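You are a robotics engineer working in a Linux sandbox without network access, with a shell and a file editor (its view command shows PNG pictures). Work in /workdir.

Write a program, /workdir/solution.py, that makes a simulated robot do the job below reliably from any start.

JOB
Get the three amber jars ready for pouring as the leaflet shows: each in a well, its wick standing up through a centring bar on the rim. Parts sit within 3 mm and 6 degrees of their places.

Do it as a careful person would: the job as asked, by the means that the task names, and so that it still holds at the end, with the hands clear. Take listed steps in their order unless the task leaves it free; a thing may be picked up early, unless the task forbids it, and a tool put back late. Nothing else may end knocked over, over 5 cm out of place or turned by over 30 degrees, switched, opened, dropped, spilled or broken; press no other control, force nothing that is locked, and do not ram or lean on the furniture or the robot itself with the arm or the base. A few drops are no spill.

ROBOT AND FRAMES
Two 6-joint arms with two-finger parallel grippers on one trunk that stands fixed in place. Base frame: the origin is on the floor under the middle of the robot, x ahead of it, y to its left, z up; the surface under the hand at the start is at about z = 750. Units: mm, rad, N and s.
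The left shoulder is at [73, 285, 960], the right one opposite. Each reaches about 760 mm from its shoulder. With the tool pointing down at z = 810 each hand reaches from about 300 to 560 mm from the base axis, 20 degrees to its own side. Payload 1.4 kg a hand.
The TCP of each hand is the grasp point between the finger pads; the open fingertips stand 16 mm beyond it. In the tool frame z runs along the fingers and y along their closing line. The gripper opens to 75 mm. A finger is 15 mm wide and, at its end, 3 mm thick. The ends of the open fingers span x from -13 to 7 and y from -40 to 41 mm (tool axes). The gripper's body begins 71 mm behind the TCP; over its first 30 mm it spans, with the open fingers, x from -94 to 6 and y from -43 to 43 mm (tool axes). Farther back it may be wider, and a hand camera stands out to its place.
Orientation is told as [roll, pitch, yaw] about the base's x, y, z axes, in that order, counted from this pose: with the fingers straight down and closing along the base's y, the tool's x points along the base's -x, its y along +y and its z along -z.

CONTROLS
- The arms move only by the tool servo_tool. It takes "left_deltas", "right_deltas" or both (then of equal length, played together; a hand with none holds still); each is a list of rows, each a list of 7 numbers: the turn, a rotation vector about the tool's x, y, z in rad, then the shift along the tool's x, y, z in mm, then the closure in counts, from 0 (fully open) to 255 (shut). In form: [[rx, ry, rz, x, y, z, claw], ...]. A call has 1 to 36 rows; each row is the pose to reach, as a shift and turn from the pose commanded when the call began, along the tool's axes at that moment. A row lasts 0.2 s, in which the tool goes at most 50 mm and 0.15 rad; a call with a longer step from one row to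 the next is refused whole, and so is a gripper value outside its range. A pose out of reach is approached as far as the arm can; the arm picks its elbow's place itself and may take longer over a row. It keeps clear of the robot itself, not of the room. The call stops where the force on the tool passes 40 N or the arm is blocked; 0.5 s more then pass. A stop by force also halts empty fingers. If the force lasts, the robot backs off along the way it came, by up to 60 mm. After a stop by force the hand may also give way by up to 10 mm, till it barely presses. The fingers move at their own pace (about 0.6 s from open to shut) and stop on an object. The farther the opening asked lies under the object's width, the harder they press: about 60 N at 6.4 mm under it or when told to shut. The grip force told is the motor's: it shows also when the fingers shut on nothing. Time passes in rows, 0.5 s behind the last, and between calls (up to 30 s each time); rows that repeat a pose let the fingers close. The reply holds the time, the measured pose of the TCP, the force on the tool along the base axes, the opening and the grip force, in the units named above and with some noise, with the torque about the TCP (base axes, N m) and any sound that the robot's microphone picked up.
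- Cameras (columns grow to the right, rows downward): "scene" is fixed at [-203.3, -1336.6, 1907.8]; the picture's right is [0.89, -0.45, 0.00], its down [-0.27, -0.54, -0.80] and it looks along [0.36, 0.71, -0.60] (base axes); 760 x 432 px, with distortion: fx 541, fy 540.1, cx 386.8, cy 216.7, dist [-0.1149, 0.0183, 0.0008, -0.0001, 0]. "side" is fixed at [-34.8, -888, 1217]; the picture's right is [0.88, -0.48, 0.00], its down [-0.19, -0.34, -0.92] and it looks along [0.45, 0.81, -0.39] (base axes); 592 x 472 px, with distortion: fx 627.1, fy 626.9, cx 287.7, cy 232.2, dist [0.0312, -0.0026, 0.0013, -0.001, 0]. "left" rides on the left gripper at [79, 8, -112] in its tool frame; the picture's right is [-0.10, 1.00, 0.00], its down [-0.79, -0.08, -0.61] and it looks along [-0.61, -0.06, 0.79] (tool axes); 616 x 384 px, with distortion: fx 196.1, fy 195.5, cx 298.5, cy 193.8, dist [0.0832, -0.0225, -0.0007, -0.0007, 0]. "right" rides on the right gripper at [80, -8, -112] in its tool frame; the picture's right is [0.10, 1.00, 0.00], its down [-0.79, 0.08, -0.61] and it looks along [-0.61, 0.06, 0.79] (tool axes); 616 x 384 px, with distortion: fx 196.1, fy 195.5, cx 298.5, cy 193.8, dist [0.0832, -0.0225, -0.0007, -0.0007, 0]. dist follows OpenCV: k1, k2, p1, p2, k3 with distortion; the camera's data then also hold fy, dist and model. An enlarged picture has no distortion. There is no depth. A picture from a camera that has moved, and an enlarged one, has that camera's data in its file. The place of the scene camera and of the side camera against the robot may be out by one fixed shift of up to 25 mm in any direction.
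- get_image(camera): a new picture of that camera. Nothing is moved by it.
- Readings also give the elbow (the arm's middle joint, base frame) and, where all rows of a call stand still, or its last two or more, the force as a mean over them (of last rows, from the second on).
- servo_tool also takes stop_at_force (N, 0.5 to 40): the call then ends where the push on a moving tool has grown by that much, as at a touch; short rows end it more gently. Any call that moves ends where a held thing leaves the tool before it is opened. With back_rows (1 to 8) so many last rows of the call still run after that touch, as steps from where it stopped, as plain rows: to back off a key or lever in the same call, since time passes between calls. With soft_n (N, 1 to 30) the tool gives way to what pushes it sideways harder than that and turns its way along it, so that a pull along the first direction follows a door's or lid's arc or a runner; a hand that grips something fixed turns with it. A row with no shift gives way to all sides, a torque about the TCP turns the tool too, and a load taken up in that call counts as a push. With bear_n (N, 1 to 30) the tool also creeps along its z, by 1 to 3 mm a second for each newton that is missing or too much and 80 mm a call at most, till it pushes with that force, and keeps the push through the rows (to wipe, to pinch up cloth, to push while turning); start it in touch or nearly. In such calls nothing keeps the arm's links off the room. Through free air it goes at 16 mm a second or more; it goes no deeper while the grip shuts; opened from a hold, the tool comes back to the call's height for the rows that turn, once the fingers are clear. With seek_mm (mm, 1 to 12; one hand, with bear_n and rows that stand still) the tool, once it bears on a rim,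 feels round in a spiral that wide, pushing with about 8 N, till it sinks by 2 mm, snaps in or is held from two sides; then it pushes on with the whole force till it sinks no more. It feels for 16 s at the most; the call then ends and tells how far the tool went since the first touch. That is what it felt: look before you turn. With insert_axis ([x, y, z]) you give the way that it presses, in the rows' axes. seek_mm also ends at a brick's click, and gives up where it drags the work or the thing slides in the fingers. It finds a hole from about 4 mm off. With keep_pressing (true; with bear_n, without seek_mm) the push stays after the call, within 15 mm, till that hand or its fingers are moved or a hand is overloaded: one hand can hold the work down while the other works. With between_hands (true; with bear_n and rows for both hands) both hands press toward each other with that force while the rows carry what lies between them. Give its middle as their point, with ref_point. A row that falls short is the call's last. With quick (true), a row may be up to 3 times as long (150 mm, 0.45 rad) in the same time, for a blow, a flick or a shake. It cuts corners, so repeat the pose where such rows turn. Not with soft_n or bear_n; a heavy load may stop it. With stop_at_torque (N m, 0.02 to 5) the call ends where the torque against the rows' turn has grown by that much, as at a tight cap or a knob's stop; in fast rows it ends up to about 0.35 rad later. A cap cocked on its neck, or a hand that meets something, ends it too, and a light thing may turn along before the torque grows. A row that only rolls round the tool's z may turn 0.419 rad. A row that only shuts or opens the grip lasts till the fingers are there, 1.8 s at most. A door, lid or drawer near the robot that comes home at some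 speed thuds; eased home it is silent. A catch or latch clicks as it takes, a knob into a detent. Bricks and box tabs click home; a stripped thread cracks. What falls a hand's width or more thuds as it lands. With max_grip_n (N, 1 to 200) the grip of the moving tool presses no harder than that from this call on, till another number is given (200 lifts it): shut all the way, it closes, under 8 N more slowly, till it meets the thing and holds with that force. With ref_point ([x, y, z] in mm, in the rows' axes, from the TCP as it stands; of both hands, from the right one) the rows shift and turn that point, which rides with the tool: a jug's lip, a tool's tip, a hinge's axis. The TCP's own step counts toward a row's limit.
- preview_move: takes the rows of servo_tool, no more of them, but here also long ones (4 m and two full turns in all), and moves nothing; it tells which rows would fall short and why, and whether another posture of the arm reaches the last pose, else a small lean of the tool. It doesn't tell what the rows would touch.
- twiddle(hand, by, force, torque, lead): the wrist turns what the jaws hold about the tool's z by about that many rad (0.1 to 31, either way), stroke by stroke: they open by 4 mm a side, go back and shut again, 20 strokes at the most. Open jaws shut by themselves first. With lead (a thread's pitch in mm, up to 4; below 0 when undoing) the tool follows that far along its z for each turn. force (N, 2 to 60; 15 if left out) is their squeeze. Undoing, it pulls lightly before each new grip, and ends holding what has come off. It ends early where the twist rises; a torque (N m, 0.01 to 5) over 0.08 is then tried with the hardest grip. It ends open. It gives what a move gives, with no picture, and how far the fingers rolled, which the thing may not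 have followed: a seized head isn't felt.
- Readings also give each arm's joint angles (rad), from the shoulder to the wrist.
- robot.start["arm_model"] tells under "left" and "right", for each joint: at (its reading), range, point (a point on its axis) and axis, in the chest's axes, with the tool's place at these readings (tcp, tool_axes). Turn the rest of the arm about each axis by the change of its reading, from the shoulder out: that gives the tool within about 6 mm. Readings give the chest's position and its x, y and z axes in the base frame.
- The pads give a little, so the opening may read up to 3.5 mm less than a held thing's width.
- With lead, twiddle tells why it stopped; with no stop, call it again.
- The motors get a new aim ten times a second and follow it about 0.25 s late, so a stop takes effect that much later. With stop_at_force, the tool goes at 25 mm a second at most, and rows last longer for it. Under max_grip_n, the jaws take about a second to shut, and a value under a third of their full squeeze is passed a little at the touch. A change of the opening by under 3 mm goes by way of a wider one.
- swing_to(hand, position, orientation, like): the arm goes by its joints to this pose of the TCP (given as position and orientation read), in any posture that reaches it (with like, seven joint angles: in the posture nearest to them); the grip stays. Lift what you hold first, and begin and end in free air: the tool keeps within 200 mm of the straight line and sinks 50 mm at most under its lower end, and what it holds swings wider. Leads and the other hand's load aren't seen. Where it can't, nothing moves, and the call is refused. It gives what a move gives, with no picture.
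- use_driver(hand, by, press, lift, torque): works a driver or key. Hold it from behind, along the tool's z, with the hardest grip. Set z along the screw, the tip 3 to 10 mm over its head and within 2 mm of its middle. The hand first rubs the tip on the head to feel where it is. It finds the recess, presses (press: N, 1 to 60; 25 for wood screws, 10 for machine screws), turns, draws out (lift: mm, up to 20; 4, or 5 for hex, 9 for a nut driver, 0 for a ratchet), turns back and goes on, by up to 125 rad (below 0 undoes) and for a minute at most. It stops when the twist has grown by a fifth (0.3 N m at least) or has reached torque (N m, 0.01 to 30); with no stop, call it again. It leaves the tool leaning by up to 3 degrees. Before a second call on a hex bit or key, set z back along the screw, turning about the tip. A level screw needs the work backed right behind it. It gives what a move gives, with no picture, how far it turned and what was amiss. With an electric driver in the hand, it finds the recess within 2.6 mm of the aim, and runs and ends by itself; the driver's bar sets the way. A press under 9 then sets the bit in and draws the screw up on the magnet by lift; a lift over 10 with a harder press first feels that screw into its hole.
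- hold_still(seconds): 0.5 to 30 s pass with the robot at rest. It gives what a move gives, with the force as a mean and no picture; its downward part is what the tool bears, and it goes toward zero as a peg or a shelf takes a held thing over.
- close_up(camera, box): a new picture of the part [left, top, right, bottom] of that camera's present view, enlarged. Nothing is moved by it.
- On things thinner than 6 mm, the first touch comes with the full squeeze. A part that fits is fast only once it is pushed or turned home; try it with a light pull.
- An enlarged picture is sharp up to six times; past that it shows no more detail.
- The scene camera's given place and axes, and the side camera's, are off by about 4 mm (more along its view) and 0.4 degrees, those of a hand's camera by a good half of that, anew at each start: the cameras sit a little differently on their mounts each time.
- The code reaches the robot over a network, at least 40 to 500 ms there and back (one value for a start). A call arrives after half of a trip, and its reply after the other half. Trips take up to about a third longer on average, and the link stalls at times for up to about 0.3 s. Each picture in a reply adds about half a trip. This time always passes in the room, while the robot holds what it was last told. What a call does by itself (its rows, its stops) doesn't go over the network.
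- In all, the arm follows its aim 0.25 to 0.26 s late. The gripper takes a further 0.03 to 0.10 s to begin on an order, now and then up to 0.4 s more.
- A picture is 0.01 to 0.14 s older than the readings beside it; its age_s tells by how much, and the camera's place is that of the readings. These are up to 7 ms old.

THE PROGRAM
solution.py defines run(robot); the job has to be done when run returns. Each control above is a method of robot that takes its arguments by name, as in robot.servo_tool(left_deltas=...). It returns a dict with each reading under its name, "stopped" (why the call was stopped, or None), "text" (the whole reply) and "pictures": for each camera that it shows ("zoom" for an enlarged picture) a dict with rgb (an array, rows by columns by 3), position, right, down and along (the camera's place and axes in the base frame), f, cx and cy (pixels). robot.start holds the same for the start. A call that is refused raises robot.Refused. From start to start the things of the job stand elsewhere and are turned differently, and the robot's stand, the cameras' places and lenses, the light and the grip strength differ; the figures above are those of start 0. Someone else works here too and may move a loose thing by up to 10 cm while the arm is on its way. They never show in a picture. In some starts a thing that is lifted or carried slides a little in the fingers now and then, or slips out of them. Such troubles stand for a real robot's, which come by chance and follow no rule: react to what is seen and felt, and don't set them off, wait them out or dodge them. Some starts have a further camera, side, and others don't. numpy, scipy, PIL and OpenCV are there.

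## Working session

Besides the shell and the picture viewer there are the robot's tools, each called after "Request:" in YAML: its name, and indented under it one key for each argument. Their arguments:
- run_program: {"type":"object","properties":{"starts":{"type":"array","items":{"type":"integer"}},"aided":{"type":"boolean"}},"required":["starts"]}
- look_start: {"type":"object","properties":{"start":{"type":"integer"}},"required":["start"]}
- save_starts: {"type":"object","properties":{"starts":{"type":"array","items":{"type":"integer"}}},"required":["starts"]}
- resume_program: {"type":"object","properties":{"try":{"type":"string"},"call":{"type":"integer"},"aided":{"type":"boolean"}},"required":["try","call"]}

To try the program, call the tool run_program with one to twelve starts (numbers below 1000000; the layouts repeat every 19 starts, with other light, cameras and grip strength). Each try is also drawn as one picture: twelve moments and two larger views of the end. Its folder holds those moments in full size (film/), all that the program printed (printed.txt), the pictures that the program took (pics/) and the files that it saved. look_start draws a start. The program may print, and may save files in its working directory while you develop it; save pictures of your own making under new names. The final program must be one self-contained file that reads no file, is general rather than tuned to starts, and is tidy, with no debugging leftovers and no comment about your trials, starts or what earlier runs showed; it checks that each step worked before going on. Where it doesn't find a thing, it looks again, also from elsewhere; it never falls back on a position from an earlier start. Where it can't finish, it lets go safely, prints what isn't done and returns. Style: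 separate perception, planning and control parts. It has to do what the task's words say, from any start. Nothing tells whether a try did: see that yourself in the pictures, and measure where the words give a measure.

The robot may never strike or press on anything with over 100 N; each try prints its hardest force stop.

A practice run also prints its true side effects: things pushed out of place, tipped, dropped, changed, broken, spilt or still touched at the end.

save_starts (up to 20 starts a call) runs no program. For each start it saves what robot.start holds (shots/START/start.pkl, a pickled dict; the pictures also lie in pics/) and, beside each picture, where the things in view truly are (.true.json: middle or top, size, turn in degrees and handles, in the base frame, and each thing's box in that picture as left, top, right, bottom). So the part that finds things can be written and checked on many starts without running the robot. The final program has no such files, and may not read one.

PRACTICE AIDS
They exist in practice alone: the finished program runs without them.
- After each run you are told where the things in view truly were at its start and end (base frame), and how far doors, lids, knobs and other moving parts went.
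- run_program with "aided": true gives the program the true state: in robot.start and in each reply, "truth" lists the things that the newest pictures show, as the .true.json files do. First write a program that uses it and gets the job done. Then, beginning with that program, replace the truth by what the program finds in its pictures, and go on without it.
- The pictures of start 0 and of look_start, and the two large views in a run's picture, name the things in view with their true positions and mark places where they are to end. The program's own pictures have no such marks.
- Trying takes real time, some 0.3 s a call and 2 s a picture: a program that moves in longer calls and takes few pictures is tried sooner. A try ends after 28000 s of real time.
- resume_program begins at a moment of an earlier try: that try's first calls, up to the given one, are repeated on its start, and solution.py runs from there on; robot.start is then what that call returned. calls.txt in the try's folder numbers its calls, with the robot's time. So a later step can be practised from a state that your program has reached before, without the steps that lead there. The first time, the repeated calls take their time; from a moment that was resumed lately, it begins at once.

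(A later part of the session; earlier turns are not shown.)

```bash
cd /workdir && cat src/f_world.py src/g_planner.py
```

```text
# ======================================================================================
# Perception: what is known of the table
# ======================================================================================

LOST, LOOSE, HELD, PLACED = "lost", "loose", "held", "placed"


class Thing(Frame):
    """A part; its slack tells how it may have moved if it is not seen where it was."""

    def __init__(self, belief, shape):
        super().__init__(belief, None, np.eye(4), np.zeros(6))
        self.shape, self.status = shape, LOST
        self.slack = np.zeros(6), np.eye(4)
        self.upset = False

    def rest(self, parent, local, deviations, slack):
        """Sets the thing down; deviations and slack are meant along the parent's axes."""
        pivot = invert(local) @ shift(*local[:3, 3])
        telling = np.r_[np.ones(5), np.sin(tilt(local)) if self.shape.is_round else 1]
        self.attach(parent, local, deviations * telling, pivot)
        self.status, self.slack = LOOSE, (slack * telling, pivot)

    def hold(self, hand, local, pivot, deviations, slack):
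        """Hands the thing over; deviations and slack are meant about the point gripped."""
        self.attach(hand, local, deviations, pivot)
        self.status, self.slack = HELD, (slack, pivot)

    def lose(self, upset=True):
        """Gives the thing up; its last pose tells where to begin looking."""
        self.upset = upset
        fall = shift(z=TABLE_Z - self.pose[2, 3]) if self.status == HELD else np.eye(4)
        self.parent, self.local, self.status = None, fall @ self.pose, LOST

    def chain(self):
        """The thing and the things that it stands in."""
        return [self] + (self.parent.chain() if isinstance(self.parent, Thing) else [])

    def corners(self):
        return carry(self.pose, self.shape.corners())


class Seat:
    """A place for a thing, in the frame of a parent thing or, with none, on the table."""

    def __init__(self, parent, local):
        self.parent, self.local = parent, local

    @property
    def pose(self):
        return self.parent.pose @ self.local if self.parent else self.local

    def misfit(self, thing):
        """A thing's error as a share of the 3 mm and 6 degrees that are allowed."""
        errors = invert(self.pose @ thing.shape.spins()) @ thing.pose
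        angles = (tilt(errors) if thing.shape.is_round
                  else Rotation.from_matrix(errors[:, :3, :3]).magnitude())
        return max(np.linalg.norm(errors[0, :3, 3]) / 3, angles.min() / (6 * DEG))


class World:
    """The hands and the parts, kept up to date from readings and pictures."""

    FULL_SUPPORT, SURE_SUPPORT, GOOD_SUPPORT, POOR_SUPPORT = 0.88, 0.75, 0.6, 0.42
    FALLEN = spreads(6.0, 6.0, 12.0, 12.0)
    SHOT_ERROR = spreads(1.0, 1.0, 0.5, 0.5)
    JUST_FOUND = spreads(100.0, 0.1, 0.1, 8.0)
    PUSHED = spreads(7.0, 0.0, 0.0, 7.0)
    IN_POCKET = spreads(0.6, 0.2, 0.3, 0.0)
    JOLTED = spreads(1.5, 0.5, 3.0, 0.0)
    CLEAR_SIGHT, CLOSE_SIGHT = 480.0, 330.0

    def __init__(self, start):
        self.belief = Belief()
        self.hands = {side: Hand(self.belief, side, start) for side in SIDES}
        self.plate, self.stand = Thing(self.belief, PLATE), Thing(self.belief, STAND)
        self.jars, self.wicks, self.bars = ([Thing(self.belief, shape) for _ in PLATE.WELLS]
                                            for shape in (JAR, WICK, BAR))
        self.parts = {JAR: self.jars, WICK: self.wicks, BAR: self.bars}
        self.things = [self.plate, self.stand] + self.jars + self.bars + self.wicks
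        self.bare_table = np.zeros(GRID.shape[:2], bool)
        self.anchored = set()

    def known(self):
        return [thing for thing in self.things
                if all(link.status != LOST for link in thing.chain())]

    def seats(self, shape):
        """The places that the leaflet gives to the things of a shape."""
        if shape is JAR:
            return [Seat(self.plate, shift(x, 0, PLATE.WELL_FLOOR)) for x in PLATE.WELLS]
        across = shift(z=JAR.HEIGHT - BAR.ARCH) @ turn("z", np.pi / 2)
        return [Seat(jar, across if shape is BAR else shift(z=JAR.FLOOR))
                for jar in self.jars if jar.status == PLACED]

    @staticmethod
    def distance(points, things):
        """Distance from each point to the nearest of some things."""
        gaps = [thing.shape.distance(carry(invert(thing.pose), points)) for thing in things]
        return np.min(gaps + [np.full(points.shape[:-1], 1e3)], axis=0)

    def view(self, side, picture):
        view, hand = View(side, picture), self.hands[side]
        for block in Fingers(hand.opening).blocks():
            view.cover(carry(invert(hand.camera.local), block))
        return view

    def calibrate(self, view):
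        """Learns where a camera sits from where it sees its own fingers."""
        hand = self.hands[view.camera]
        fit = self._fit(view, hand, Fingers(hand.opening))
        if fit and fit.support > self.GOOD_SUPPORT:
            self.belief.absorb(hand, hand.camera, fit.step, fit.covariance)

    def track(self, view, thing):
        """Refines a thing's pose: True if it is seen, False if plainly not there, else None."""
        fit = self._fit(view, thing, thing.shape)
        if fit and fit.support < self.FULL_SUPPORT:
            unmoved = self.belief.covariance.copy()
            thing.loosen(*thing.slack)
            moved = self._fit(view, thing, thing.shape)
            if moved and (moved.support - max(fit.support, self.GOOD_SUPPORT)
                          > 0.05 + 0.05 / moved.exposure):
                fit = moved
            else:
                self.belief.covariance = unmoved
        if fit and fit.support > self.GOOD_SUPPORT:
            self.belief.absorb(thing, self.hands[view.camera].camera, fit.step, fit.covariance)
            return True
        gone = fit and fit.support < self.POOR_SUPPORT and fit.exposure > thing.shape.plain_sight
        return False if gone else None

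    def watch(self, view):
        """Tracks everything that is close to the camera, and tells for each whether it is seen."""
        return {thing: self.track(view, thing) if self._range(view, thing) < self.CLOSE_SIGHT else None
                for thing in self.known()}

    def explore(self, view):
        """Follows what is on the table, drops what has gone and seeks what is lost.

        A camera's pose is too vague for this until it has seen the plate once.
        """
        if view.camera not in self.anchored:
            lost = self.plate.status == LOST
            if not (self._seek(view, [self.plate]) if lost else self.track(view, self.plate)):
                return
            self.anchored.add(view.camera)
        for thing in self.known():
            if thing.parent is None and thing.shape is not WICK:
                if self.track(view, thing) is False and self._range(view, thing) < self.CLEAR_SIGHT:
                    thing.lose(upset=tilt(thing.pose) > 5 * DEG)
        for group in ([self.plate], [self.stand], self.jars, self.bars):
            self._seek(view, group)
        self.bare_table |= Finder(*self.shot(view)).bare_table()

    def shot(self, view):
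        """A view with the pose of its camera, for use after the arm has moved on."""
        return view, self.hands[view.camera].camera.pose

    def leads(self, shape, shots, spot, reach):
        """Where near a spot some shots show something like a shape that is not yet known."""
        def vacant(points):
            jars = [box_distance(carry(invert(jar.pose), points), JAR.size) > 5
                    for jar in self.known() if jar.shape is shape is JAR]
            return np.all([self.distance(points, self.known()) > 3, *jars], axis=0)

        return Carver(shots, shape, vacant).rods(spot, reach)

    def discover(self, thing, shots, spot):
        """Seeks a lost thing in any pose, in close shots of a spot of which the last is new."""
        shape, middle = thing.shape, shift(z=thing.shape.size[2] / 2)
        poses = [rod @ tumble @ invert(middle) for rod in self.leads(shape, shots, spot, 130.0)
                 for tumble in shape.tumbles]
        poses += [seat.pose for seat in self.seats(shape) if apart(seat.pose, shift(*spot)) < 130]
        support, pose = max((self._weigh(shape, pose, shots) for pose in poses),
                            key=lambda trial: trial[0], default=(0, None))
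        if support > self.SURE_SUPPORT:
            thing.rest(None, pose, self.FALLEN / 4, self.FALLEN)
            self.track(shots[-1][0], thing)

    def stock_stand(self):
        """Expects a wick in each pocket of the stand, until a closer look tells otherwise."""
        for wick, x in zip(self.wicks, STAND.POCKETS):
            wick.rest(self.stand, shift(x, 0, STAND.POCKET_FLOOR), self.IN_POCKET, self.JOLTED)

    def _range(self, view, thing):
        return self.distance(self.hands[view.camera].camera.pose[None, :3, 3], [thing])[0]

    def _seek(self, view, group):
        """Looks for the lost ones among like things, as far as they still stand on the table."""
        lost = [thing for thing in group if thing.status == LOST and not thing.upset]
        for pose in Finder(*self.shot(view)).find(group[0].shape) if lost else []:
            if lost and self._confirm(view, lost[-1], pose):
                lost.pop()

    def _confirm(self, view, thing, pose):
        """Tries a pose on the table for a lost thing, and keeps it if the picture bears it out."""
        middle = carry(pose, thing.shape.corners()).mean(axis=0, keepdims=True)
        if any(box_distance(carry(invert(other.pose), middle), other.shape.size) < 3
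               for other in self.known()):
            return False
        former = thing.pose
        poses = pose @ thing.shape.spins()
        thing.rest(None, poses[np.argmax(poses[:, :3, 0] @ former[:3, 0])], self.JUST_FOUND,
                   self.PUSHED)
        if not self.track(view, thing):
            thing.local, thing.status = former, LOST
        return thing.status != LOST

    def _weigh(self, shape, pose, shots):
        """Refines a rough pose from shot to shot; gives the mean support and the pose."""
        root = adjoint(shift(z=shape.size[2] / 2)) * self.FALLEN
        covariance, fits = root @ root.T, []
        for view, eye in [*shots, shots[0]]:
            fit = self._fitter(view, eye, shape, pose, covariance + np.diag(self.SHOT_ERROR ** 2),
                               self.known()).fit()
            fits += [fit] if fit else []
            if fit and fit.support > self.GOOD_SUPPORT:
                pose, covariance = pose @ to_pose(fit.step), fit.covariance
            elif sum(fit.support < self.GOOD_SUPPORT for fit in fits) > 1:
                return 0, pose
        hull = carry(pose, shape.hull())
        twins = [thing for thing in self.known() if thing.shape is shape
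                 and np.linalg.norm(thing.pose[:3, 3] - pose[:3, 3]) < min(shape.size) / 2]
        if (len(fits) < 3 or twins or hull[:, 2].min() < TABLE_Z - 6
                or self.distance(hull, self.known()).min() < -6):
            return 0, pose
        weights = np.array([fit.exposure for fit in fits[1:]])
        supports = np.array([fit.support for fit in fits[1:]])
        return (weights @ supports + 0.3 * self.GOOD_SUPPORT) / (weights.sum() + 0.3), pose

    def _fit(self, view, frame, shape):
        camera = self.hands[view.camera].camera
        covariance = self.belief.relation(frame, camera)[1]
        others = [thing for thing in self.known() if thing is not frame]
        return self._fitter(view, camera.pose, shape, frame.pose, covariance, others).fit()

    def _fitter(self, view, eye, shape, pose, covariance, others):
        sight = np.linspace(eye[:3, 3], pose[:3, 3], 30)
        others = [thing for thing in others if self.distance(sight, [thing]).min() < max(shape.size)]

        def hidden(points):
            blocked = np.zeros(len(points), bool)
            ranges = np.linalg.norm(points, axis=1, keepdims=True)
            for other in others:
                nearest = self.distance(sight[:1], [other])[0]
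                farthest = np.linalg.norm(other.corners() - sight[0], axis=1).max()
                depths = np.minimum(np.arange(nearest, farthest, 4.0), ranges - 4)
                rays = carry(eye, unit(points)[:, None] * depths[..., None])
                blocked |= (self.distance(rays, [other]) < 1.2).any(axis=1)
            return blocked

        return EdgeFitter(view, shape, invert(eye) @ pose, covariance, hidden)
# ======================================================================================
# Planning: hands, grasps and routes
# ======================================================================================

Grip = namedtuple("Grip", "height width opening force")
Pick = namedtuple("Pick", "cost side grasp opening")
Obstacle = namedtuple("Obstacle", "shape pose")

GRIPS = {JAR: Grip(41.0, 52.0, 75.0, 35.0),
         WICK: Grip(70.0, 2.5, 30.0, 60.0),
         BAR: Grip(19.0, 22.0, 44.0, 200.0)}
PAD = shift(-3.0, 0.0, 3.0)
WIDEST_OPENING, IN_MOUTH = 75.0, 28.0
IMPOSSIBLE = 1000.0
PARKING = {"left": (-5, 240, 240, 0), "right": (-22, 240, 240, 0)}
OUTLOOKS = [(35, 260, 250, 12), (30, 390, 240, 25), (-3, 390, 240, 25)]


def posture(hand, inward, reach, height, lean):
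    """Joint angles that hold a hand out from its shoulder; the angles given are in degrees."""
    kinematics = hand.kinematics
    return kinematics.inverse(shift(*kinematics.base[:2], TABLE_Z + height)
                              @ turn("z", kinematics.sign * inward * DEG) @ shift(x=reach)
                              @ turn("y", -lean * DEG) @ FINGERS_DOWN)


class Room:
    """Measures how near an arm, taken as a set of balls (x, y, z, radius), comes to anything."""

    FINGER = np.array([[4, 1.5, 15, 1.5], [-2, 1.5, 15, 1.5], [3, 2.5, 3, 3], [-11, 2.5, 3, 3],
                       [2, 4, -11, 4], [-12, 4, -11, 4], [-24, 4, -11, 4], [-1, 8, -28, 7],
                       [-18, 8, -28, 8], [-36, 8, -28, 8], [-5, 12, -48, 12], [-32, 12, -48, 12],
                       [-58, 12, -48, 12], [-84, 12, -62, 12]])
    BODY = np.array([[x, y, -82, 20] for x in (-10, -44, -78) for y in (-35, 0, 35)]
                    + [[-44, 0, -115, 32], [-44, 0, -155, 34], [40, 0, -130, 10],
                       [88, -6, -123, 17], [88, 6, -123, 17]])
    WRIST = np.array([[0, 0, 0, 45], [-68, 0, 74, 40]])
    FOREARM = np.array([[0, 0, z, 45] for z in (0, 85, 170)])
    TRUNK = (320.0, 800.0, 910.0)
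    OWN_SPACE = (400.0, 480.0)
    BACKDROP_LEAN = 18 * DEG
    EMPTY_HEIGHT, BERTH = 125.0, 20.0

    def __init__(self, world, side, foreseen=()):
        self.world, self.hand = world, world.hands[side]
        self.things = [thing for thing in world.things if thing.chain()[-1].status != HELD]
        self.things += foreseen
        other = next(hand for hand in world.hands.values() if hand is not self.hand)
        centres, radii = self.balls(other, posture(other, *PARKING[other.side]), WIDEST_OPENING)
        self.other_arm = centres[radii > 15], radii[radii > 15] + 25
        self.past_table = self._past_table()

    def _past_table(self):
        """How far each cell lies beyond the open table, where the leaflet and the walls are."""
        floor = np.dstack([GRID, np.full(GRID.shape[:2], TABLE_Z)])
        free = (self.world.bare_table | (self.world.distance(floor, self.things) < 25)
                | np.all(np.abs(GRID) < self.OWN_SPACE, axis=-1))
        free = cv2.morphologyEx(free.astype(np.uint8), cv2.MORPH_CLOSE, disc(45))
        return CELL * (cv2.distanceTransform(1 - free, cv2.DIST_L2, 5)
                       - cv2.distanceTransform(free, cv2.DIST_L2, 5))

    def balls(self, hand, joints, opening):
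        finger = self.FINGER + [0, opening / 2, 0, 0]
        groups = self.FOREARM, self.WRIST, np.vstack([finger, finger * [1, -1, 1, 1], self.BODY])
        centres = [carry(link, group[:, :3]) for link, group in zip(hand.links_at(joints), groups)]
        return np.concatenate(centres, axis=-2), np.concatenate([group[:, 3] for group in groups])

    def gaps(self, points):
        """Distance from the parts, the table and the robot's own body."""
        centres, radii = self.other_arm
        arm = np.min(np.linalg.norm(points[..., None, :] - centres, axis=-1) - radii, axis=-1)
        return np.min([self.world.distance(points, self.things), points[..., 2] - TABLE_Z + 3,
                       box_distance(points, self.TRUNK), arm], axis=0)

    def backdrop_gaps(self, points):
        """Distance from whatever may rise, leaning back, where no open table was seen."""
        cells = np.clip((points[..., :2] - GRID[0, 0]) / CELL, 0, np.array(GRID.shape[1::-1]) - 1)
        past = self.past_table[cells[..., 1].astype(int), cells[..., 0].astype(int)]
        return (points[..., 2] - TABLE_Z) * np.tan(self.BACKDROP_LEAN) - past

    def strain(self, tools, opening, rise):
        """The cost of coming straight down to each of some tool poses."""
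        joints = np.array([self.hand.joints_for(shift(z=z) @ tools) for z in (0, rise / 3, rise)])
        margin = self.hand.kinematics.margin(joints).min(axis=0)
        reached = margin > 0.03
        cost = np.full(margin.shape, IMPOSSIBLE)
        joints = joints[:, reached]
        centres, radii = self.balls(self.hand, joints, opening)
        wanted = np.minimum(2 + 0.6 * radii, 15)
        crowding = np.max(wanted / np.maximum(self.gaps(centres) - radii, 0.1), axis=0)
        backdrop = np.min(self.backdrop_gaps(centres) - radii, axis=(0, 2))
        cost[reached] = (np.linalg.norm(crowding, 4, axis=1) + 6 * ramp(backdrop, 30, -40) ** 2
                         + IMPOSSIBLE * (crowding.max(axis=1) > 2) + 0.06 / margin[reached]
                         + (joints[0, :, 4] - np.pi / 2) ** 2 + 0.4 * joints[0, :, 5] ** 2)
        return cost

    def route(self, target, load):
        """Joint waypoints to a target that pass over everything, but no higher than needed."""
        tools = self.hand.links_at(np.linspace(self.hand.joints, target, 40))[2]
        heights = tools[:, 2, 3]
        lowest = heights[[0, -1]].min() if load else max(TABLE_Z + self.EMPTY_HEIGHT, heights.min())
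        levels = lowest + np.arange(0, 200, 8.0)
        paths = self.hand.joints_for(shift(z=levels[:, None] - heights) @ tools)
        paths = np.clip(paths, Kinematics.LOWEST, Kinematics.HIGHEST)
        centres, radii = self.balls(self.hand, paths, self.hand.opening)
        gaps = np.minimum(self.gaps(centres), self.backdrop_gaps(centres) + 30) - radii
        if load:
            outline = carry(self.hand.links_at(paths)[2] @ load.local, load.shape.hull())
            gaps = np.dstack([gaps, self.gaps(outline)])
        costs = levels[:, None] + 40 * np.maximum(self.BERTH - gaps.min(axis=2), 0)
        needed = levels[costs.argmin(axis=0)]
        ramps = needed - 1.5 * np.maximum(apart(tools[:, None], tools) - 15, 0)
        chosen = np.searchsorted(levels, ramps.max(axis=1) - 1)
        return [*paths[chosen, np.arange(len(tools))][::3], target]


class Planner:
    """Chooses what goes where, by which hand and with which grasp."""

    LEANS = np.arange(-65, 66, 5) * DEG
    LEAN_COSTS = 2 * (LEANS - 17 * DEG) ** 2
    SKEWS = np.array([0, 15, -15, 30, -30, 45, -45]) * DEG
    PICK_RISE, PLACE_RISE = 50.0, 80.0
    DETOUR = 10.0

    def __init__(self, world, foreseen=()):
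        self.world = world
        self.rooms = {side: Room(world, side, foreseen) for side in SIDES}

    def later(self):
        """A planner for the time when the jars and their wicks stand in the plate."""
        return Planner(self.world, [Obstacle(shape, seat.pose @ shift(z=z))
                                    for seat in self.world.seats(JAR)
                                    for shape, z in ((JAR, 0), (WICK, JAR.FLOOR))])

    def grasps(self, shape):
        """Tool poses in a shape's frame, one for each lean."""
        return shift(z=GRIPS[shape].height) @ turn("y", -self.LEANS) @ FINGERS_DOWN @ invert(PAD)

    def picks(self, shape, pose):
        """The best way to take a part, for each hand and lean. A bar taken askew swings square."""
        on_jar = shape is BAR and pose[2, 3] > TABLE_Z + JAR.HEIGHT / 2
        picks = []
        for side, room in self.rooms.items():
            best = [Pick(IMPOSSIBLE, side, None, 0.0)] * len(self.LEANS)
            for skew in self.SKEWS[:1] if shape.is_round or on_jar else self.SKEWS:
                opening = IN_MOUTH if on_jar else GRIPS[shape].opening + 25 * abs(skew)
                grasps = shape.spins()[:, None] @ turn("z", skew) @ self.grasps(shape)
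                costs = room.strain(pose @ grasps, opening, self.PICK_RISE) + 2.5 * abs(skew)
                for lean, spin in enumerate(costs.argmin(axis=0)):
                    cost = costs[spin, lean] + self.LEAN_COSTS[lean]
                    if cost < best[lean].cost:
                        best[lean] = Pick(cost, side, grasps[spin, lean], opening)
            picks += best
        return picks

    def best_pick(self, thing):
        return min(self.picks(thing.shape, thing.pose), key=lambda pick: pick.cost)

    def hemmed_in(self, thing):
        """Whether a thing will be much harder to take once the plate is full."""
        return self.later().best_pick(thing).cost > self.best_pick(thing).cost + 2.5

    def place_costs(self, shape, goal):
        """The cost of setting a part down at a goal, for each hand and lean."""
        tools = goal @ shape.spins()[:, None] @ self.grasps(shape)
        opening = GRIPS[shape].width + 4
        return np.concatenate([room.strain(tools, opening, self.PLACE_RISE).min(axis=0)
                               for room in self.rooms.values()])

    def assign(self, things, seats):
        """The next thing to move, its seat and the Pick; None if none is in reach."""
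        picks = [self.picks(thing.shape, thing.pose) for thing in things]
        places = np.minimum([self.place_costs(things[0].shape, seat.pose) for seat in seats],
                            self.DETOUR)
        costs = np.array([[pick.cost for pick in row] for row in picks])[:, None] + places
        pairs = zip(*linear_sum_assignment(costs.min(axis=2)))
        thing, seat = min(pairs, key=lambda pair: costs[pair].min())
        pick = picks[thing][costs[thing, seat].argmin()]
        return (things[thing], seats[seat], pick) if pick.cost < IMPOSSIBLE else None

    def place(self, thing, goal):
        """The best spin of a goal for a held thing, or None if the hand cannot get it there."""
        spins = thing.shape.spins()
        costs = self.rooms[thing.parent.side].strain(goal @ spins @ invert(thing.local),
                                                     GRIPS[thing.shape].width + 4, self.PLACE_RISE)
        return spins[costs.argmin()] if costs.min() < IMPOSSIBLE else None

    def stopover(self, thing, goal):
        """A free spot for a held thing, from which some hand can take it on to its goal."""
        room = self.rooms[thing.parent.side]
        bare = cv2.erode(self.world.bare_table.astype(np.uint8), disc(50))[::13, ::13] > 0
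        spots = shift(*GRID[::13, ::13][bare].T, TABLE_Z)
        spots = spots[self.world.distance(spots[:, :3, 3], room.things) > 55]
        spots = (spots[:, None] @ turn("z", np.arange(0, 360, 20) * DEG)).reshape(-1, 4, 4)
        costs = room.strain(spots @ invert(thing.local), WIDEST_OPENING, self.PLACE_RISE)
        costs += apart(spots, goal) / 200
        planner = self.later() if thing.shape is BAR else self
        onward = planner.place_costs(thing.shape, goal)
        for index in np.argsort(costs)[:45:3]:
            picks = planner.picks(thing.shape, spots[index])
            if costs[index] + np.min([pick.cost for pick in picks] + onward) < self.DETOUR:
                return spots[index]
        return spots[costs.argmin()] if np.any(costs < IMPOSSIBLE) else None

    def vantages(self, side, point, distance):
        """Postures that point a hand at a point from well separated directions, the best first."""
        yaws, leans = (np.ravel(grid) * DEG for grid in np.mgrid[-120:121:15, -20:61:10])
        tools = (shift(*point) @ turn("z", yaws) @ turn("y", -leans) @ shift(z=distance)
                 @ FINGERS_DOWN)
        costs = self.rooms[side].strain(tools, WIDEST_OPENING, 0.0) + 2 * leans ** 2
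        postures = []
        while costs.min() < self.DETOUR:
            postures.append(self.world.hands[side].joints_for(tools[costs.argmin()]))
            costs[np.abs(yaws - yaws[costs.argmin()]) < 50 * DEG] = IMPOSSIBLE
        return postures
```

```bash
cd /workdir && cat src/h_arm.py src/i_handler.py src/j_job.py
```

```text
# ======================================================================================
# Control: one arm with its gripper and camera
# ======================================================================================


class Trouble(Exception):
    """A step has not worked out."""


class Arm:
    """Drives a soft arm, whose joints stick until the command leads them by their drag."""

    DRAG = np.array([4.7, 3.0, 8.8, 7.5, 6.8, 6.0]) * 1e-3
    SHOULDER = np.eye(6)[1]
    SHOULDER_DRAG_PER_MM, SHOULDER_HEAD_START = 2.45e-5, 0.006
    STIFFNESS = np.array([80.0, 80.0, 80.0, 10.0, 10.0, 10.0]) * 1e3
    UNBALANCED_WEIGHT = 0.25
    MOST_LAG = 18.0
    ROCKING = np.repeat(np.linspace(1.4, 0.4, 10) * (-1) ** np.arange(1, 11), 2)
    MOST_ROWS = 36

    def __init__(self, robot, world, side):
        self.robot, self.world, self.side = robot, world, side
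        self.hand = world.hands[side]
        self.forward = self.hand.kinematics.forward
        self.command = self.hand.joints
        self.command_known = False
        self.claw = 0.0

    @property
    def load(self):
        return next((thing for thing in self.world.known() if thing.parent is self.hand), None)

    def swing(self, joints):
        """Goes through free air to an absolute pose, which makes the command known."""
        tool = self.forward(joints)
        angles = Rotation.from_matrix((tool @ FINGERS_DOWN)[:3, :3]).as_euler("xyz")
        reply = self.robot.swing_to(hand=self.side, position=tool[:3, 3].tolist(),
                                    orientation=angles.tolist(),
                                    like=np.insert(joints, 2, 0.0).tolist())
        self.command_known = True
        self._take_in(reply, joints)

    def travel(self, waypoints):
        """Passes through joint waypoints, more slowly with a load."""
        corners = np.array([self.hand.joints, *waypoints])
        fine = np.vstack([*np.linspace(corners[:-1], corners[1:], 6, False, axis=1), corners[-1:]])
        self._follow(self._paced(fine, 14.0 if self.load else 24.0))

    def slide(self, tool, pace=6.0):
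        """Moves the true tool in a straight line; pace is the most mm in a row."""
        self._follow(self._paced(self._line(tool), pace))

    def lift(self, height, pace=6.0):
        """Rises straight up; the shoulder goes first, lest the tool scrape along."""
        top = shift(z=height) @ self.hand.links_at(self.hand.joints)[2]
        path = np.vstack([[self.hand.joints] * 2, self._paced(self._line(top), pace)])
        self._follow(path - self.SHOULDER_HEAD_START * self.SHOULDER)

    def settle(self, tool, tolerance):
        """Moves there and rocks the command ever less, which leaves the joints on their marks."""
        trim = np.zeros(6)
        for _ in range(4):
            path = self._paced(self._line(tool), 12.0)
            self._follow(path + trim, self.ROCKING)
            if apart(self.hand.pose, tool) < tolerance:
                break
            trim += 0.4 * (path[-1] - self.hand.joints)

    def open(self, opening):
        self.claw = float(np.clip(255 * (1 - opening / WIDEST_OPENING), 0, 255))
        if abs(opening - self.hand.opening) > 1.5:
            self._play([self.command] * 2)

    def shut(self, force):
        self.claw = 255.0
        self._play([self.command] * 4, max_grip_n=force)

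    def look(self, box=None):
        if box is None:
            picture = self.robot.get_image(camera=self.side)["pictures"][self.side]
        else:
            picture = self.robot.close_up(camera=self.side, box=box)["pictures"]["zoom"]
        return self.world.view(self.side, picture)

    def look_at(self, points):
        """A close-up that takes in some points of the base frame."""
        lens = self.robot.start["pictures"][self.side]
        whole = np.array(np.shape(lens["rgb"])[1::-1])
        seen = carry(invert(self.hand.camera.pose), points)
        pixels = lens["f"] * seen[:, :2] / np.maximum(seen[:, 2:], 1) + [lens["cx"], lens["cy"]]
        low, high = np.clip([pixels.min(axis=0) - 8, pixels.max(axis=0) + 8], 0, whole)
        size = whole * np.clip(np.max((high - low) / whole), 0.36, 0.6)
        corner = np.clip((low + high - size) / 2, 0, whole - size)
        return self.look([int(value) for value in (*corner, *(corner + size))])

    def _line(self, tool):
        start = self.hand.links_at(self.hand.joints)[2]
        step = to_step(invert(start) @ tool)
        return self.hand.joints_for(start @ [to_pose(part) for part in np.linspace(0, step, 9)])

    def _paced(self, path, pace):
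        """One posture on a path for each row, so that the move starts and ends gently."""
        tools = self.forward(path)
        steps = np.array([to_step(step) for step in invert(tools[:-1]) @ tools[1:]])
        lengths = np.max(np.linalg.norm(steps.reshape(-1, 2, 3), axis=2) * [1, 200], axis=1)
        covered = np.r_[0, np.cumsum(lengths + 1e-6)]
        time = np.linspace(0, 1, 2 + int(1.25 * covered[-1] / pace))[1:]
        marks = covered[-1] * (time + 3 * time ** 2 - 2 * time ** 3) / 2
        return np.transpose([np.interp(marks, covered, angles) for angles in path.T])

    def _sag(self, joints):
        """How far each joint yields to the weight at the tool."""
        heights = self.forward(joints + np.vstack([np.zeros(6), 1e-4 * np.eye(6)]))[:, 2, 3]
        weight = self.UNBALANCED_WEIGHT + (self.load.shape.weight if self.load else 0.0)
        return weight * (heights[0] - heights[1:]) / 1e-4 / self.STIFFNESS

    def _drag(self, joints):
        reach = apart(self.forward(joints), shift(*self.hand.kinematics.base))
        return self.DRAG + self.SHOULDER_DRAG_PER_MM * reach * self.SHOULDER

    def _follow(self, path, rocking=()):
        """Runs the command ahead of a path by the drag of each joint that has to move."""
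        commands, sense, turning_point = [], np.zeros(6), self.hand.joints
        drag = self._drag(path[-1])
        for joints in path:
            way = joints - turning_point
            moving = (np.abs(way) > 0.001) | (sense * way > 0)
            sense = np.where(moving, np.sign(way), sense)
            turning_point = np.where(moving, joints, turning_point)
            commands.append(joints + sense * drag)
        commands += commands[-1:] * 2 + [path[-1] + k * drag for k in (*rocking, 0)]
        easing = np.linspace(self.command, commands[0], 2 + int(self._lag() / 20))[1:-1]
        self._play([*easing, *(command - self._sag(command) for command in commands)])
        if self._lag() > self.MOST_LAG:
            raise Trouble(f"something holds the {self.side} hand back")

    def _lag(self):
        return np.linalg.norm((self.forward(self.command) - self.forward(self.hand.joints))[:3, 3])

    def _play(self, commands, **options):
        for first in range(0, len(commands), self.MOST_ROWS):
            batch = commands[first:first + self.MOST_ROWS]
            steps = map(to_step, invert(self.forward(self.command)) @ self.forward(batch))
            rows = [[*step[3:].tolist(), *step[:3].tolist(), self.claw] for step in steps]
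            reply = self.robot.servo_tool(**{self.side + "_deltas": rows}, **options)
            self._take_in(reply, batch[-1])

    def _take_in(self, reply, command):
        self.hand.feel(reply)
        self.command = command
        if reply["stopped"] or "short by" in reply["text"]:
            self.command, self.command_known = self.hand.joints, False
            raise Trouble(f"the {self.side} arm stopped: {reply['stopped'] or 'out of reach'}")
# ======================================================================================
# Control: picking and placing
# ======================================================================================

# Heights over the goal for the look, the aim and the release; level tolerance; opening to let go.
Landing = namedtuple("Landing", "hover gate release tolerance opening")
LANDINGS = {JAR: Landing(35.0, 18.0, -2.0, 2.2, 70.0),
            WICK: Landing(75.0, 7.0, 0.5, 1.6, IN_MOUTH),
            BAR: Landing(80.0, 40.0, 1.0, 2.0, IN_MOUTH)}


class Handler:
    """Picks and places with one arm, checking each step with its camera and its readings."""

    GRASP_ERROR = np.array([0.7, 0.3, 0.7, 0.5 * DEG, 1.5 * DEG, 0.7 * DEG])
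    SLIP = np.array([4.0, 0.5, 12.0, 1.5 * DEG, 9.0 * DEG, 2.0 * DEG])
    RELEASE_ERROR = spreads(1.5, 0.3, 0.3, 1.5)
    MISPLACED = spreads(4.0, 1.0, 5.0, 5.0)
    PICK_GATE, FREE_AIR = 6.0, 85.0

    def __init__(self, robot, world, side):
        self.world, self.side = world, side
        self.arm = Arm(robot, world, side)
        self.hand = world.hands[side]

    def go(self, joints):
        if np.abs(self.hand.joints - joints).max() > 0.03:
            self.arm.travel(Room(self.world, self.side).route(joints, self.arm.load))

    def pick(self, thing, pick):
        self.arm.open(pick.opening)
        self.go(self.hand.joints_for(shift(z=Planner.PICK_RISE) @ thing.pose @ pick.grasp))
        self._look_round()
        self._expect(thing, self._watch(thing.corners()))

        def aim():
            return shift(z=self.PICK_GATE) @ thing.pose @ pick.grasp

        self.arm.slide(shift(z=Planner.PICK_RISE / 2) @ aim())
        self.arm.slide(aim())
        self._expect(thing, self._align(aim, thing, 2.0))
        self.arm.slide(thing.pose @ pick.grasp, pace=3.0)
        self.arm.shut(GRIPS[thing.shape].force)
        if not self._holds(thing):
            self.arm.open(pick.opening)
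            raise Trouble(f"the fingers have missed the {thing.shape.name}")
        holder, grasped = thing.parent, self.hand.pose
        point = shift(z=GRIPS[thing.shape].height)
        thing.hold(self.hand, self._squared(thing, point), point, self.GRASP_ERROR, self.SLIP)
        self.arm.lift(LANDINGS[thing.shape].hover if holder in self.world.jars else 22.0)
        seen = self._check_load(thing, thing.corners())
        if holder is self.world.stand and not seen[holder]:
            self.arm.slide(grasped, pace=3.0)
            self._let_go(thing, Seat(holder, invert(holder.pose) @ grasped @ thing.local))
            raise Trouble("the stand has come up with the wick")

    def place(self, thing, seat, spin):
        """Sets the held thing down in a seat and looks how it has come to rest."""
        landing = LANDINGS[thing.shape]

        def over(height):
            return shift(z=height) @ seat.pose @ spin @ invert(thing.local)

        def gate():
            return shift(*self._wick_offset(thing, seat)) @ over(landing.gate)

        self.go(self.hand.joints_for(over(landing.hover)))
        self._look_round()
        both = np.vstack([thing.corners(), carry(seat.pose, thing.shape.corners())])
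        seen = self._check_load(thing, both)
        if seen[thing] is False:
            raise Trouble(f"the {thing.shape.name} has shifted in the fingers")
        self._check_seat(seat, seen)
        self.arm.slide(shift(z=landing.hover - landing.gate - 10) @ gate())
        for _ in range(3):
            self.arm.settle(gate(), 0.6 * landing.tolerance)
            self._align(gate, thing, 0.75 * landing.tolerance)
            self.arm.slide(over(landing.release), pace=3.0)
            self._check_load(thing, thing.corners())
            height = (thing.pose - seat.pose)[2, 3] - max(landing.release, 0)
            if max(apart(thing.pose, seat.pose), height) < landing.tolerance:
                break
        if height > 3 * landing.tolerance:
            raise Trouble(f"the {thing.shape.name} does not go down into its place")
        self._let_go(thing, seat)

    def put_down(self, thing, spot):
        """Leaves the held thing on the table, even if it touches down early."""
        self.go(self.hand.joints_for(shift(z=Planner.PICK_RISE) @ spot @ invert(thing.local)))
        self._look_round()
        self._check_load(thing, thing.corners())
        with suppress(Trouble):
            self.arm.slide(spot @ invert(thing.local), pace=3.0)
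        self._let_go(thing, Seat(None, spot))

    def recover(self):
        """After a mishap, rises into free air and takes up the command of the arm again."""
        thing = self.arm.load
        if thing and not self._holds(thing):
            thing.lose()
        floor = thing.corners()[:, 2].min() if thing else self.hand.pose[2, 3] - 40
        rise = TABLE_Z + self.FREE_AIR - floor
        if rise > 5:
            self.arm.lift(rise, pace=10.0)
        if not self.arm.command_known:
            self.arm.swing(self.hand.joints)

    def _let_go(self, thing, seat):
        self.arm.open(LANDINGS[thing.shape].opening)
        thing.rest(seat.parent, seat.local, self.RELEASE_ERROR, self.MISPLACED)
        self.arm.lift(Planner.PICK_RISE)
        self._expect(thing, self._watch(thing.corners()))

    def _look_round(self):
        planned = [(thing, thing.pose) for thing in self.world.known()]
        self.world.explore(self.arm.look())
        for thing, pose in planned:
            if thing.status == LOST or apart(thing.pose, pose) > 20:
                raise Trouble(f"the {thing.shape.name} has been moved")

    @staticmethod
    def _expect(thing, seen):
        if not seen.get(thing):
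            thing.lose()
            raise Trouble(f"the {thing.shape.name} is not seen where it should be")

    def _check_seat(self, seat, seen):
        """A bar may only come down on a wick that still stands in the middle of its jar."""
        for wick in self.world.wicks:
            if wick.status == PLACED and wick.parent is seat.parent and seen[wick] is not None:
                self._expect(wick, seen)
                if Seat(wick.parent, shift(z=JAR.FLOOR)).misfit(wick) > 1.2:
                    wick.status = LOOSE
                    raise Trouble("a wick no longer stands in the middle of its jar")

    def _watch(self, points):
        return self.world.watch(self.arm.look_at(points))

    def _align(self, aim, thing, tolerance):
        """Settles on an aim that each new picture refines; tells what the last picture showed."""
        seen = self._watch(thing.corners())
        for leeway in (1.0, 1.3, 1.6):
            if apart(aim(), self.hand.pose) < leeway * tolerance:
                break
            self.arm.settle(aim(), tolerance)
            seen = self._watch(thing.corners())
        return seen

    def _holds(self, thing):
        width = GRIPS[thing.shape].width
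        return max(width - 4.0, 0.5) < self.hand.opening < width + 3.0

    def _check_load(self, thing, points):
        if not self._holds(thing):
            raise Trouble(f"the {thing.shape.name} has left the fingers")
        return self._watch(points)

    def _squared(self, thing, point):
        """A thing's pose in the hand once the fingers have centred it and turned it square."""
        pose = invert(self.hand.pose) @ thing.pose @ point
        axis = unit(pose[:3, 2] * [1, 0, 1])
        pose[:3] = np.c_[np.cross(Y, axis), Y, axis, pose[:3, 3] * [1, 0, 1]]
        return pose @ invert(point)

    def _wick_offset(self, thing, seat):
        """How far from a bar's seat the tip of the wick is that has to pass through the bar."""
        for wick in self.world.wicks if thing.shape is BAR else []:
            if wick.status == PLACED and wick.parent is seat.parent:
                return (wick.pose @ shift(z=WICK.HEIGHT) - seat.pose)[:2, 3]
        return np.zeros(2)
# ======================================================================================
# Control: the job
# ======================================================================================


class Job:
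    """Always does the next thing that the state of the table calls for."""

    MOST_STEPS, MOST_SEARCHES, MOST_PICKS, MOST_LANDINGS = 36, 2, 7, 3

    def __init__(self, robot):
        self.mishaps = (Trouble, robot.Refused)
        self.world = World(robot.start)
        self.handlers = {side: Handler(robot, self.world, side) for side in SIDES}
        self.active = self.handlers["left"]
        self.picks = Counter()
        self.landings = 0
        self.unchecked = set()
        self.vain_searches = 0
        self.surveyed = False

    def run(self):
        steady = True
        for _ in range(self.MOST_STEPS):
            try:
                if not steady:
                    self.active.recover()
                steady = True
                if not self._step() and self._inspect():
                    break
            except self.mishaps as mishap:
                print(f"Taking stock again: {mishap}.")
                steady = False
        self._finish()

    def _step(self):
        """Moves one part or looks for what is lost; False if nothing more can be done."""
        world = self.world
        if not self.surveyed:
            self._survey()
        if self.active.arm.load:
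            self._deliver(self.active.arm.load)
            return True
        if len(world.known()) < len(world.things) and self.vain_searches < self.MOST_SEARCHES:
            self.vain_searches = 0 if self._search() else self.vain_searches + 1
            return True
        if world.plate.status == LOST:
            return False
        planner = Planner(world)
        for bar in world.bars:
            if self._is_in_the_way(bar, planner):
                self._pick(bar, planner.best_pick(bar))
                self._set_aside(bar)
                return True
        for shape, parts in world.parts.items():
            if shape is BAR and self.unchecked & set(world.wicks):
                self._inspect()
                return True
            seats = self._open_seats(shape)
            loose = [part for part in parts if part.status == LOOSE and part in world.known()
                     and self.picks[part] < self.MOST_PICKS]
            for part, seat in product(loose, seats):
                if apart(part.pose, seat.pose) < 2 * JAR.RADIUS:
                    loose, seats = [part], [seat]
            if seats and loose and (choice := planner.assign(loose, seats)):
                part, seat, pick = choice
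                self._pick(part, pick)
                self._deliver(part, seat)
                return True
        return False

    def _is_filled(self, seat, shape):
        return any(part.status == PLACED and apart(part.pose, seat.pose) < JAR.RADIUS
                   for part in self.world.parts[shape])

    def _open_seats(self, shape):
        return [seat for seat in self.world.seats(shape) if not self._is_filled(seat, shape)
                and (shape is not BAR or self._is_filled(seat, WICK))]

    def _is_in_the_way(self, bar, planner):
        """Whether a bar covers a jar that lacks its wick, or lies where jars will hem it in."""
        if bar.status == LOST:
            return False
        if not self.world.seats(WICK):
            return planner.hemmed_in(bar)
        return (any(bar.parent is seat.parent for seat in self._open_seats(WICK))
                and planner.best_pick(bar).cost < IMPOSSIBLE)

    def _pick(self, part, pick):
        self.picks[part] += 1
        self.landings = 0
        self._take_turn(pick.side).pick(part, pick)

    def _deliver(self, part, seat=None):
        """Brings a held part to a seat or, if that cannot be done now, to a spot on the table."""
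        self.landings += 1
        hopeful = self.landings <= self.MOST_LANDINGS and self.world.plate.status != LOST
        seats = [seat] if seat else self._open_seats(part.shape)
        planner = Planner(self.world)
        for seat in sorted(seats, key=lambda seat: apart(seat.pose, part.pose)):
            if hopeful and (spin := planner.place(part, seat.pose)) is not None:
                self.active.place(part, seat, spin)
                self.unchecked.add(part)
                if seat.misfit(part) < min(0.65 + 0.1 * self.picks[part], 0.9):
                    part.status = PLACED
                return
        self._set_aside(part, seat)

    def _set_aside(self, part, seat=None):
        above_plate = self.world.plate.pose @ shift(z=JAR.HEIGHT) @ turn("z", np.pi / 2)
        spot = Planner(self.world).stopover(part, seat.pose if seat else above_plate)
        if spot is None:
            raise Trouble(f"there is no room to set the {part.shape.name} down")
        self.active.put_down(part, spot)

    def _take_turn(self, side):
        """Parks the arm that has been working, if it is the other one's turn."""
        if side != self.active.side:
            self._park()
            self.active = self.handlers[side]
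        return self.active

    def _park(self):
        self.active.go(posture(self.active.hand, *PARKING[self.active.side]))

    def _survey(self):
        for side in reversed(SIDES):
            self.handlers[side].arm.swing(posture(self.world.hands[side], *PARKING[side]))
        for side, self.active in self.handlers.items():
            arm = self.active.arm
            self.world.calibrate(arm.look([150, 100, 450, 287]))
            for outlook in OUTLOOKS + [PARKING[side]]:
                arm.travel([posture(arm.hand, *outlook)])
                self.world.explore(arm.look())
        self.world.stock_stand()
        self.surveyed = True

    def _search(self):
        """Looks where the lost things were last, then all over; True once all are found."""
        world, planner = self.world, Planner(self.world)
        lost = [thing for thing in world.things if thing.status == LOST]
        for side in sorted(SIDES, key=lambda side: side != self.active.side):
            near = [joints for thing in lost
                    for joints in planner.vantages(side, [*thing.pose[:2, 3], TABLE_Z], 150.0)[:2]]
            far = [posture(world.hands[side], *outlook) for outlook in OUTLOOKS + [PARKING[side]]]
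            for joints in near + far:
                self._take_turn(side).go(joints)
                self.active.arm.open(WIDEST_OPENING)
                world.explore(self.active.arm.look())
                if len(world.known()) == len(world.things):
                    return True
        return False

    def _inspect(self):
        """Measures the placed parts anew from several sides; False if any needs doing again."""
        world, arm = self.world, self.active.arm
        placed = [part for part in world.known() if part.status == PLACED]
        doubted, sightings = placed, Counter()
        for part in placed:
            part.loosen(Handler.RELEASE_ERROR / 2)
        middle = (world.plate.pose @ shift(z=JAR.HEIGHT))[:3, 3]
        for number, joints in enumerate(Planner(world).vantages(arm.side, middle, 110.0)):
            if placed and (doubted or number < 2):
                self.active.go(joints)
                arm.open(WIDEST_OPENING)
                seen = world.watch(arm.look_at(np.vstack([part.corners() for part in placed])))
                sightings.update(part for part in placed if seen[part])
                doubted = [part for part in placed if not sightings[part]
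                           or min(seat.misfit(part) for seat in world.seats(part.shape)) > 0.9]
        for part in doubted:
            part.status = LOOSE
        self.unchecked.clear()
        return not doubted

    def _finish(self):
        for _ in range(3):
            try:
                self.active.recover()
                if self.active.arm.load:
                    self._set_aside(self.active.arm.load)
                self._park()
                break
            except self.mishaps as mishap:
                print(f"While clearing the hands: {mishap}.")
        for shape, parts in self.world.parts.items():
            missing = sum(part.status != PLACED for part in parts)
            print(f"Not done: {missing} of the {shape.name}s not in place." if missing
                  else f"All {shape.name}s are in place.")


def run(robot):
    Job(robot).run()
```

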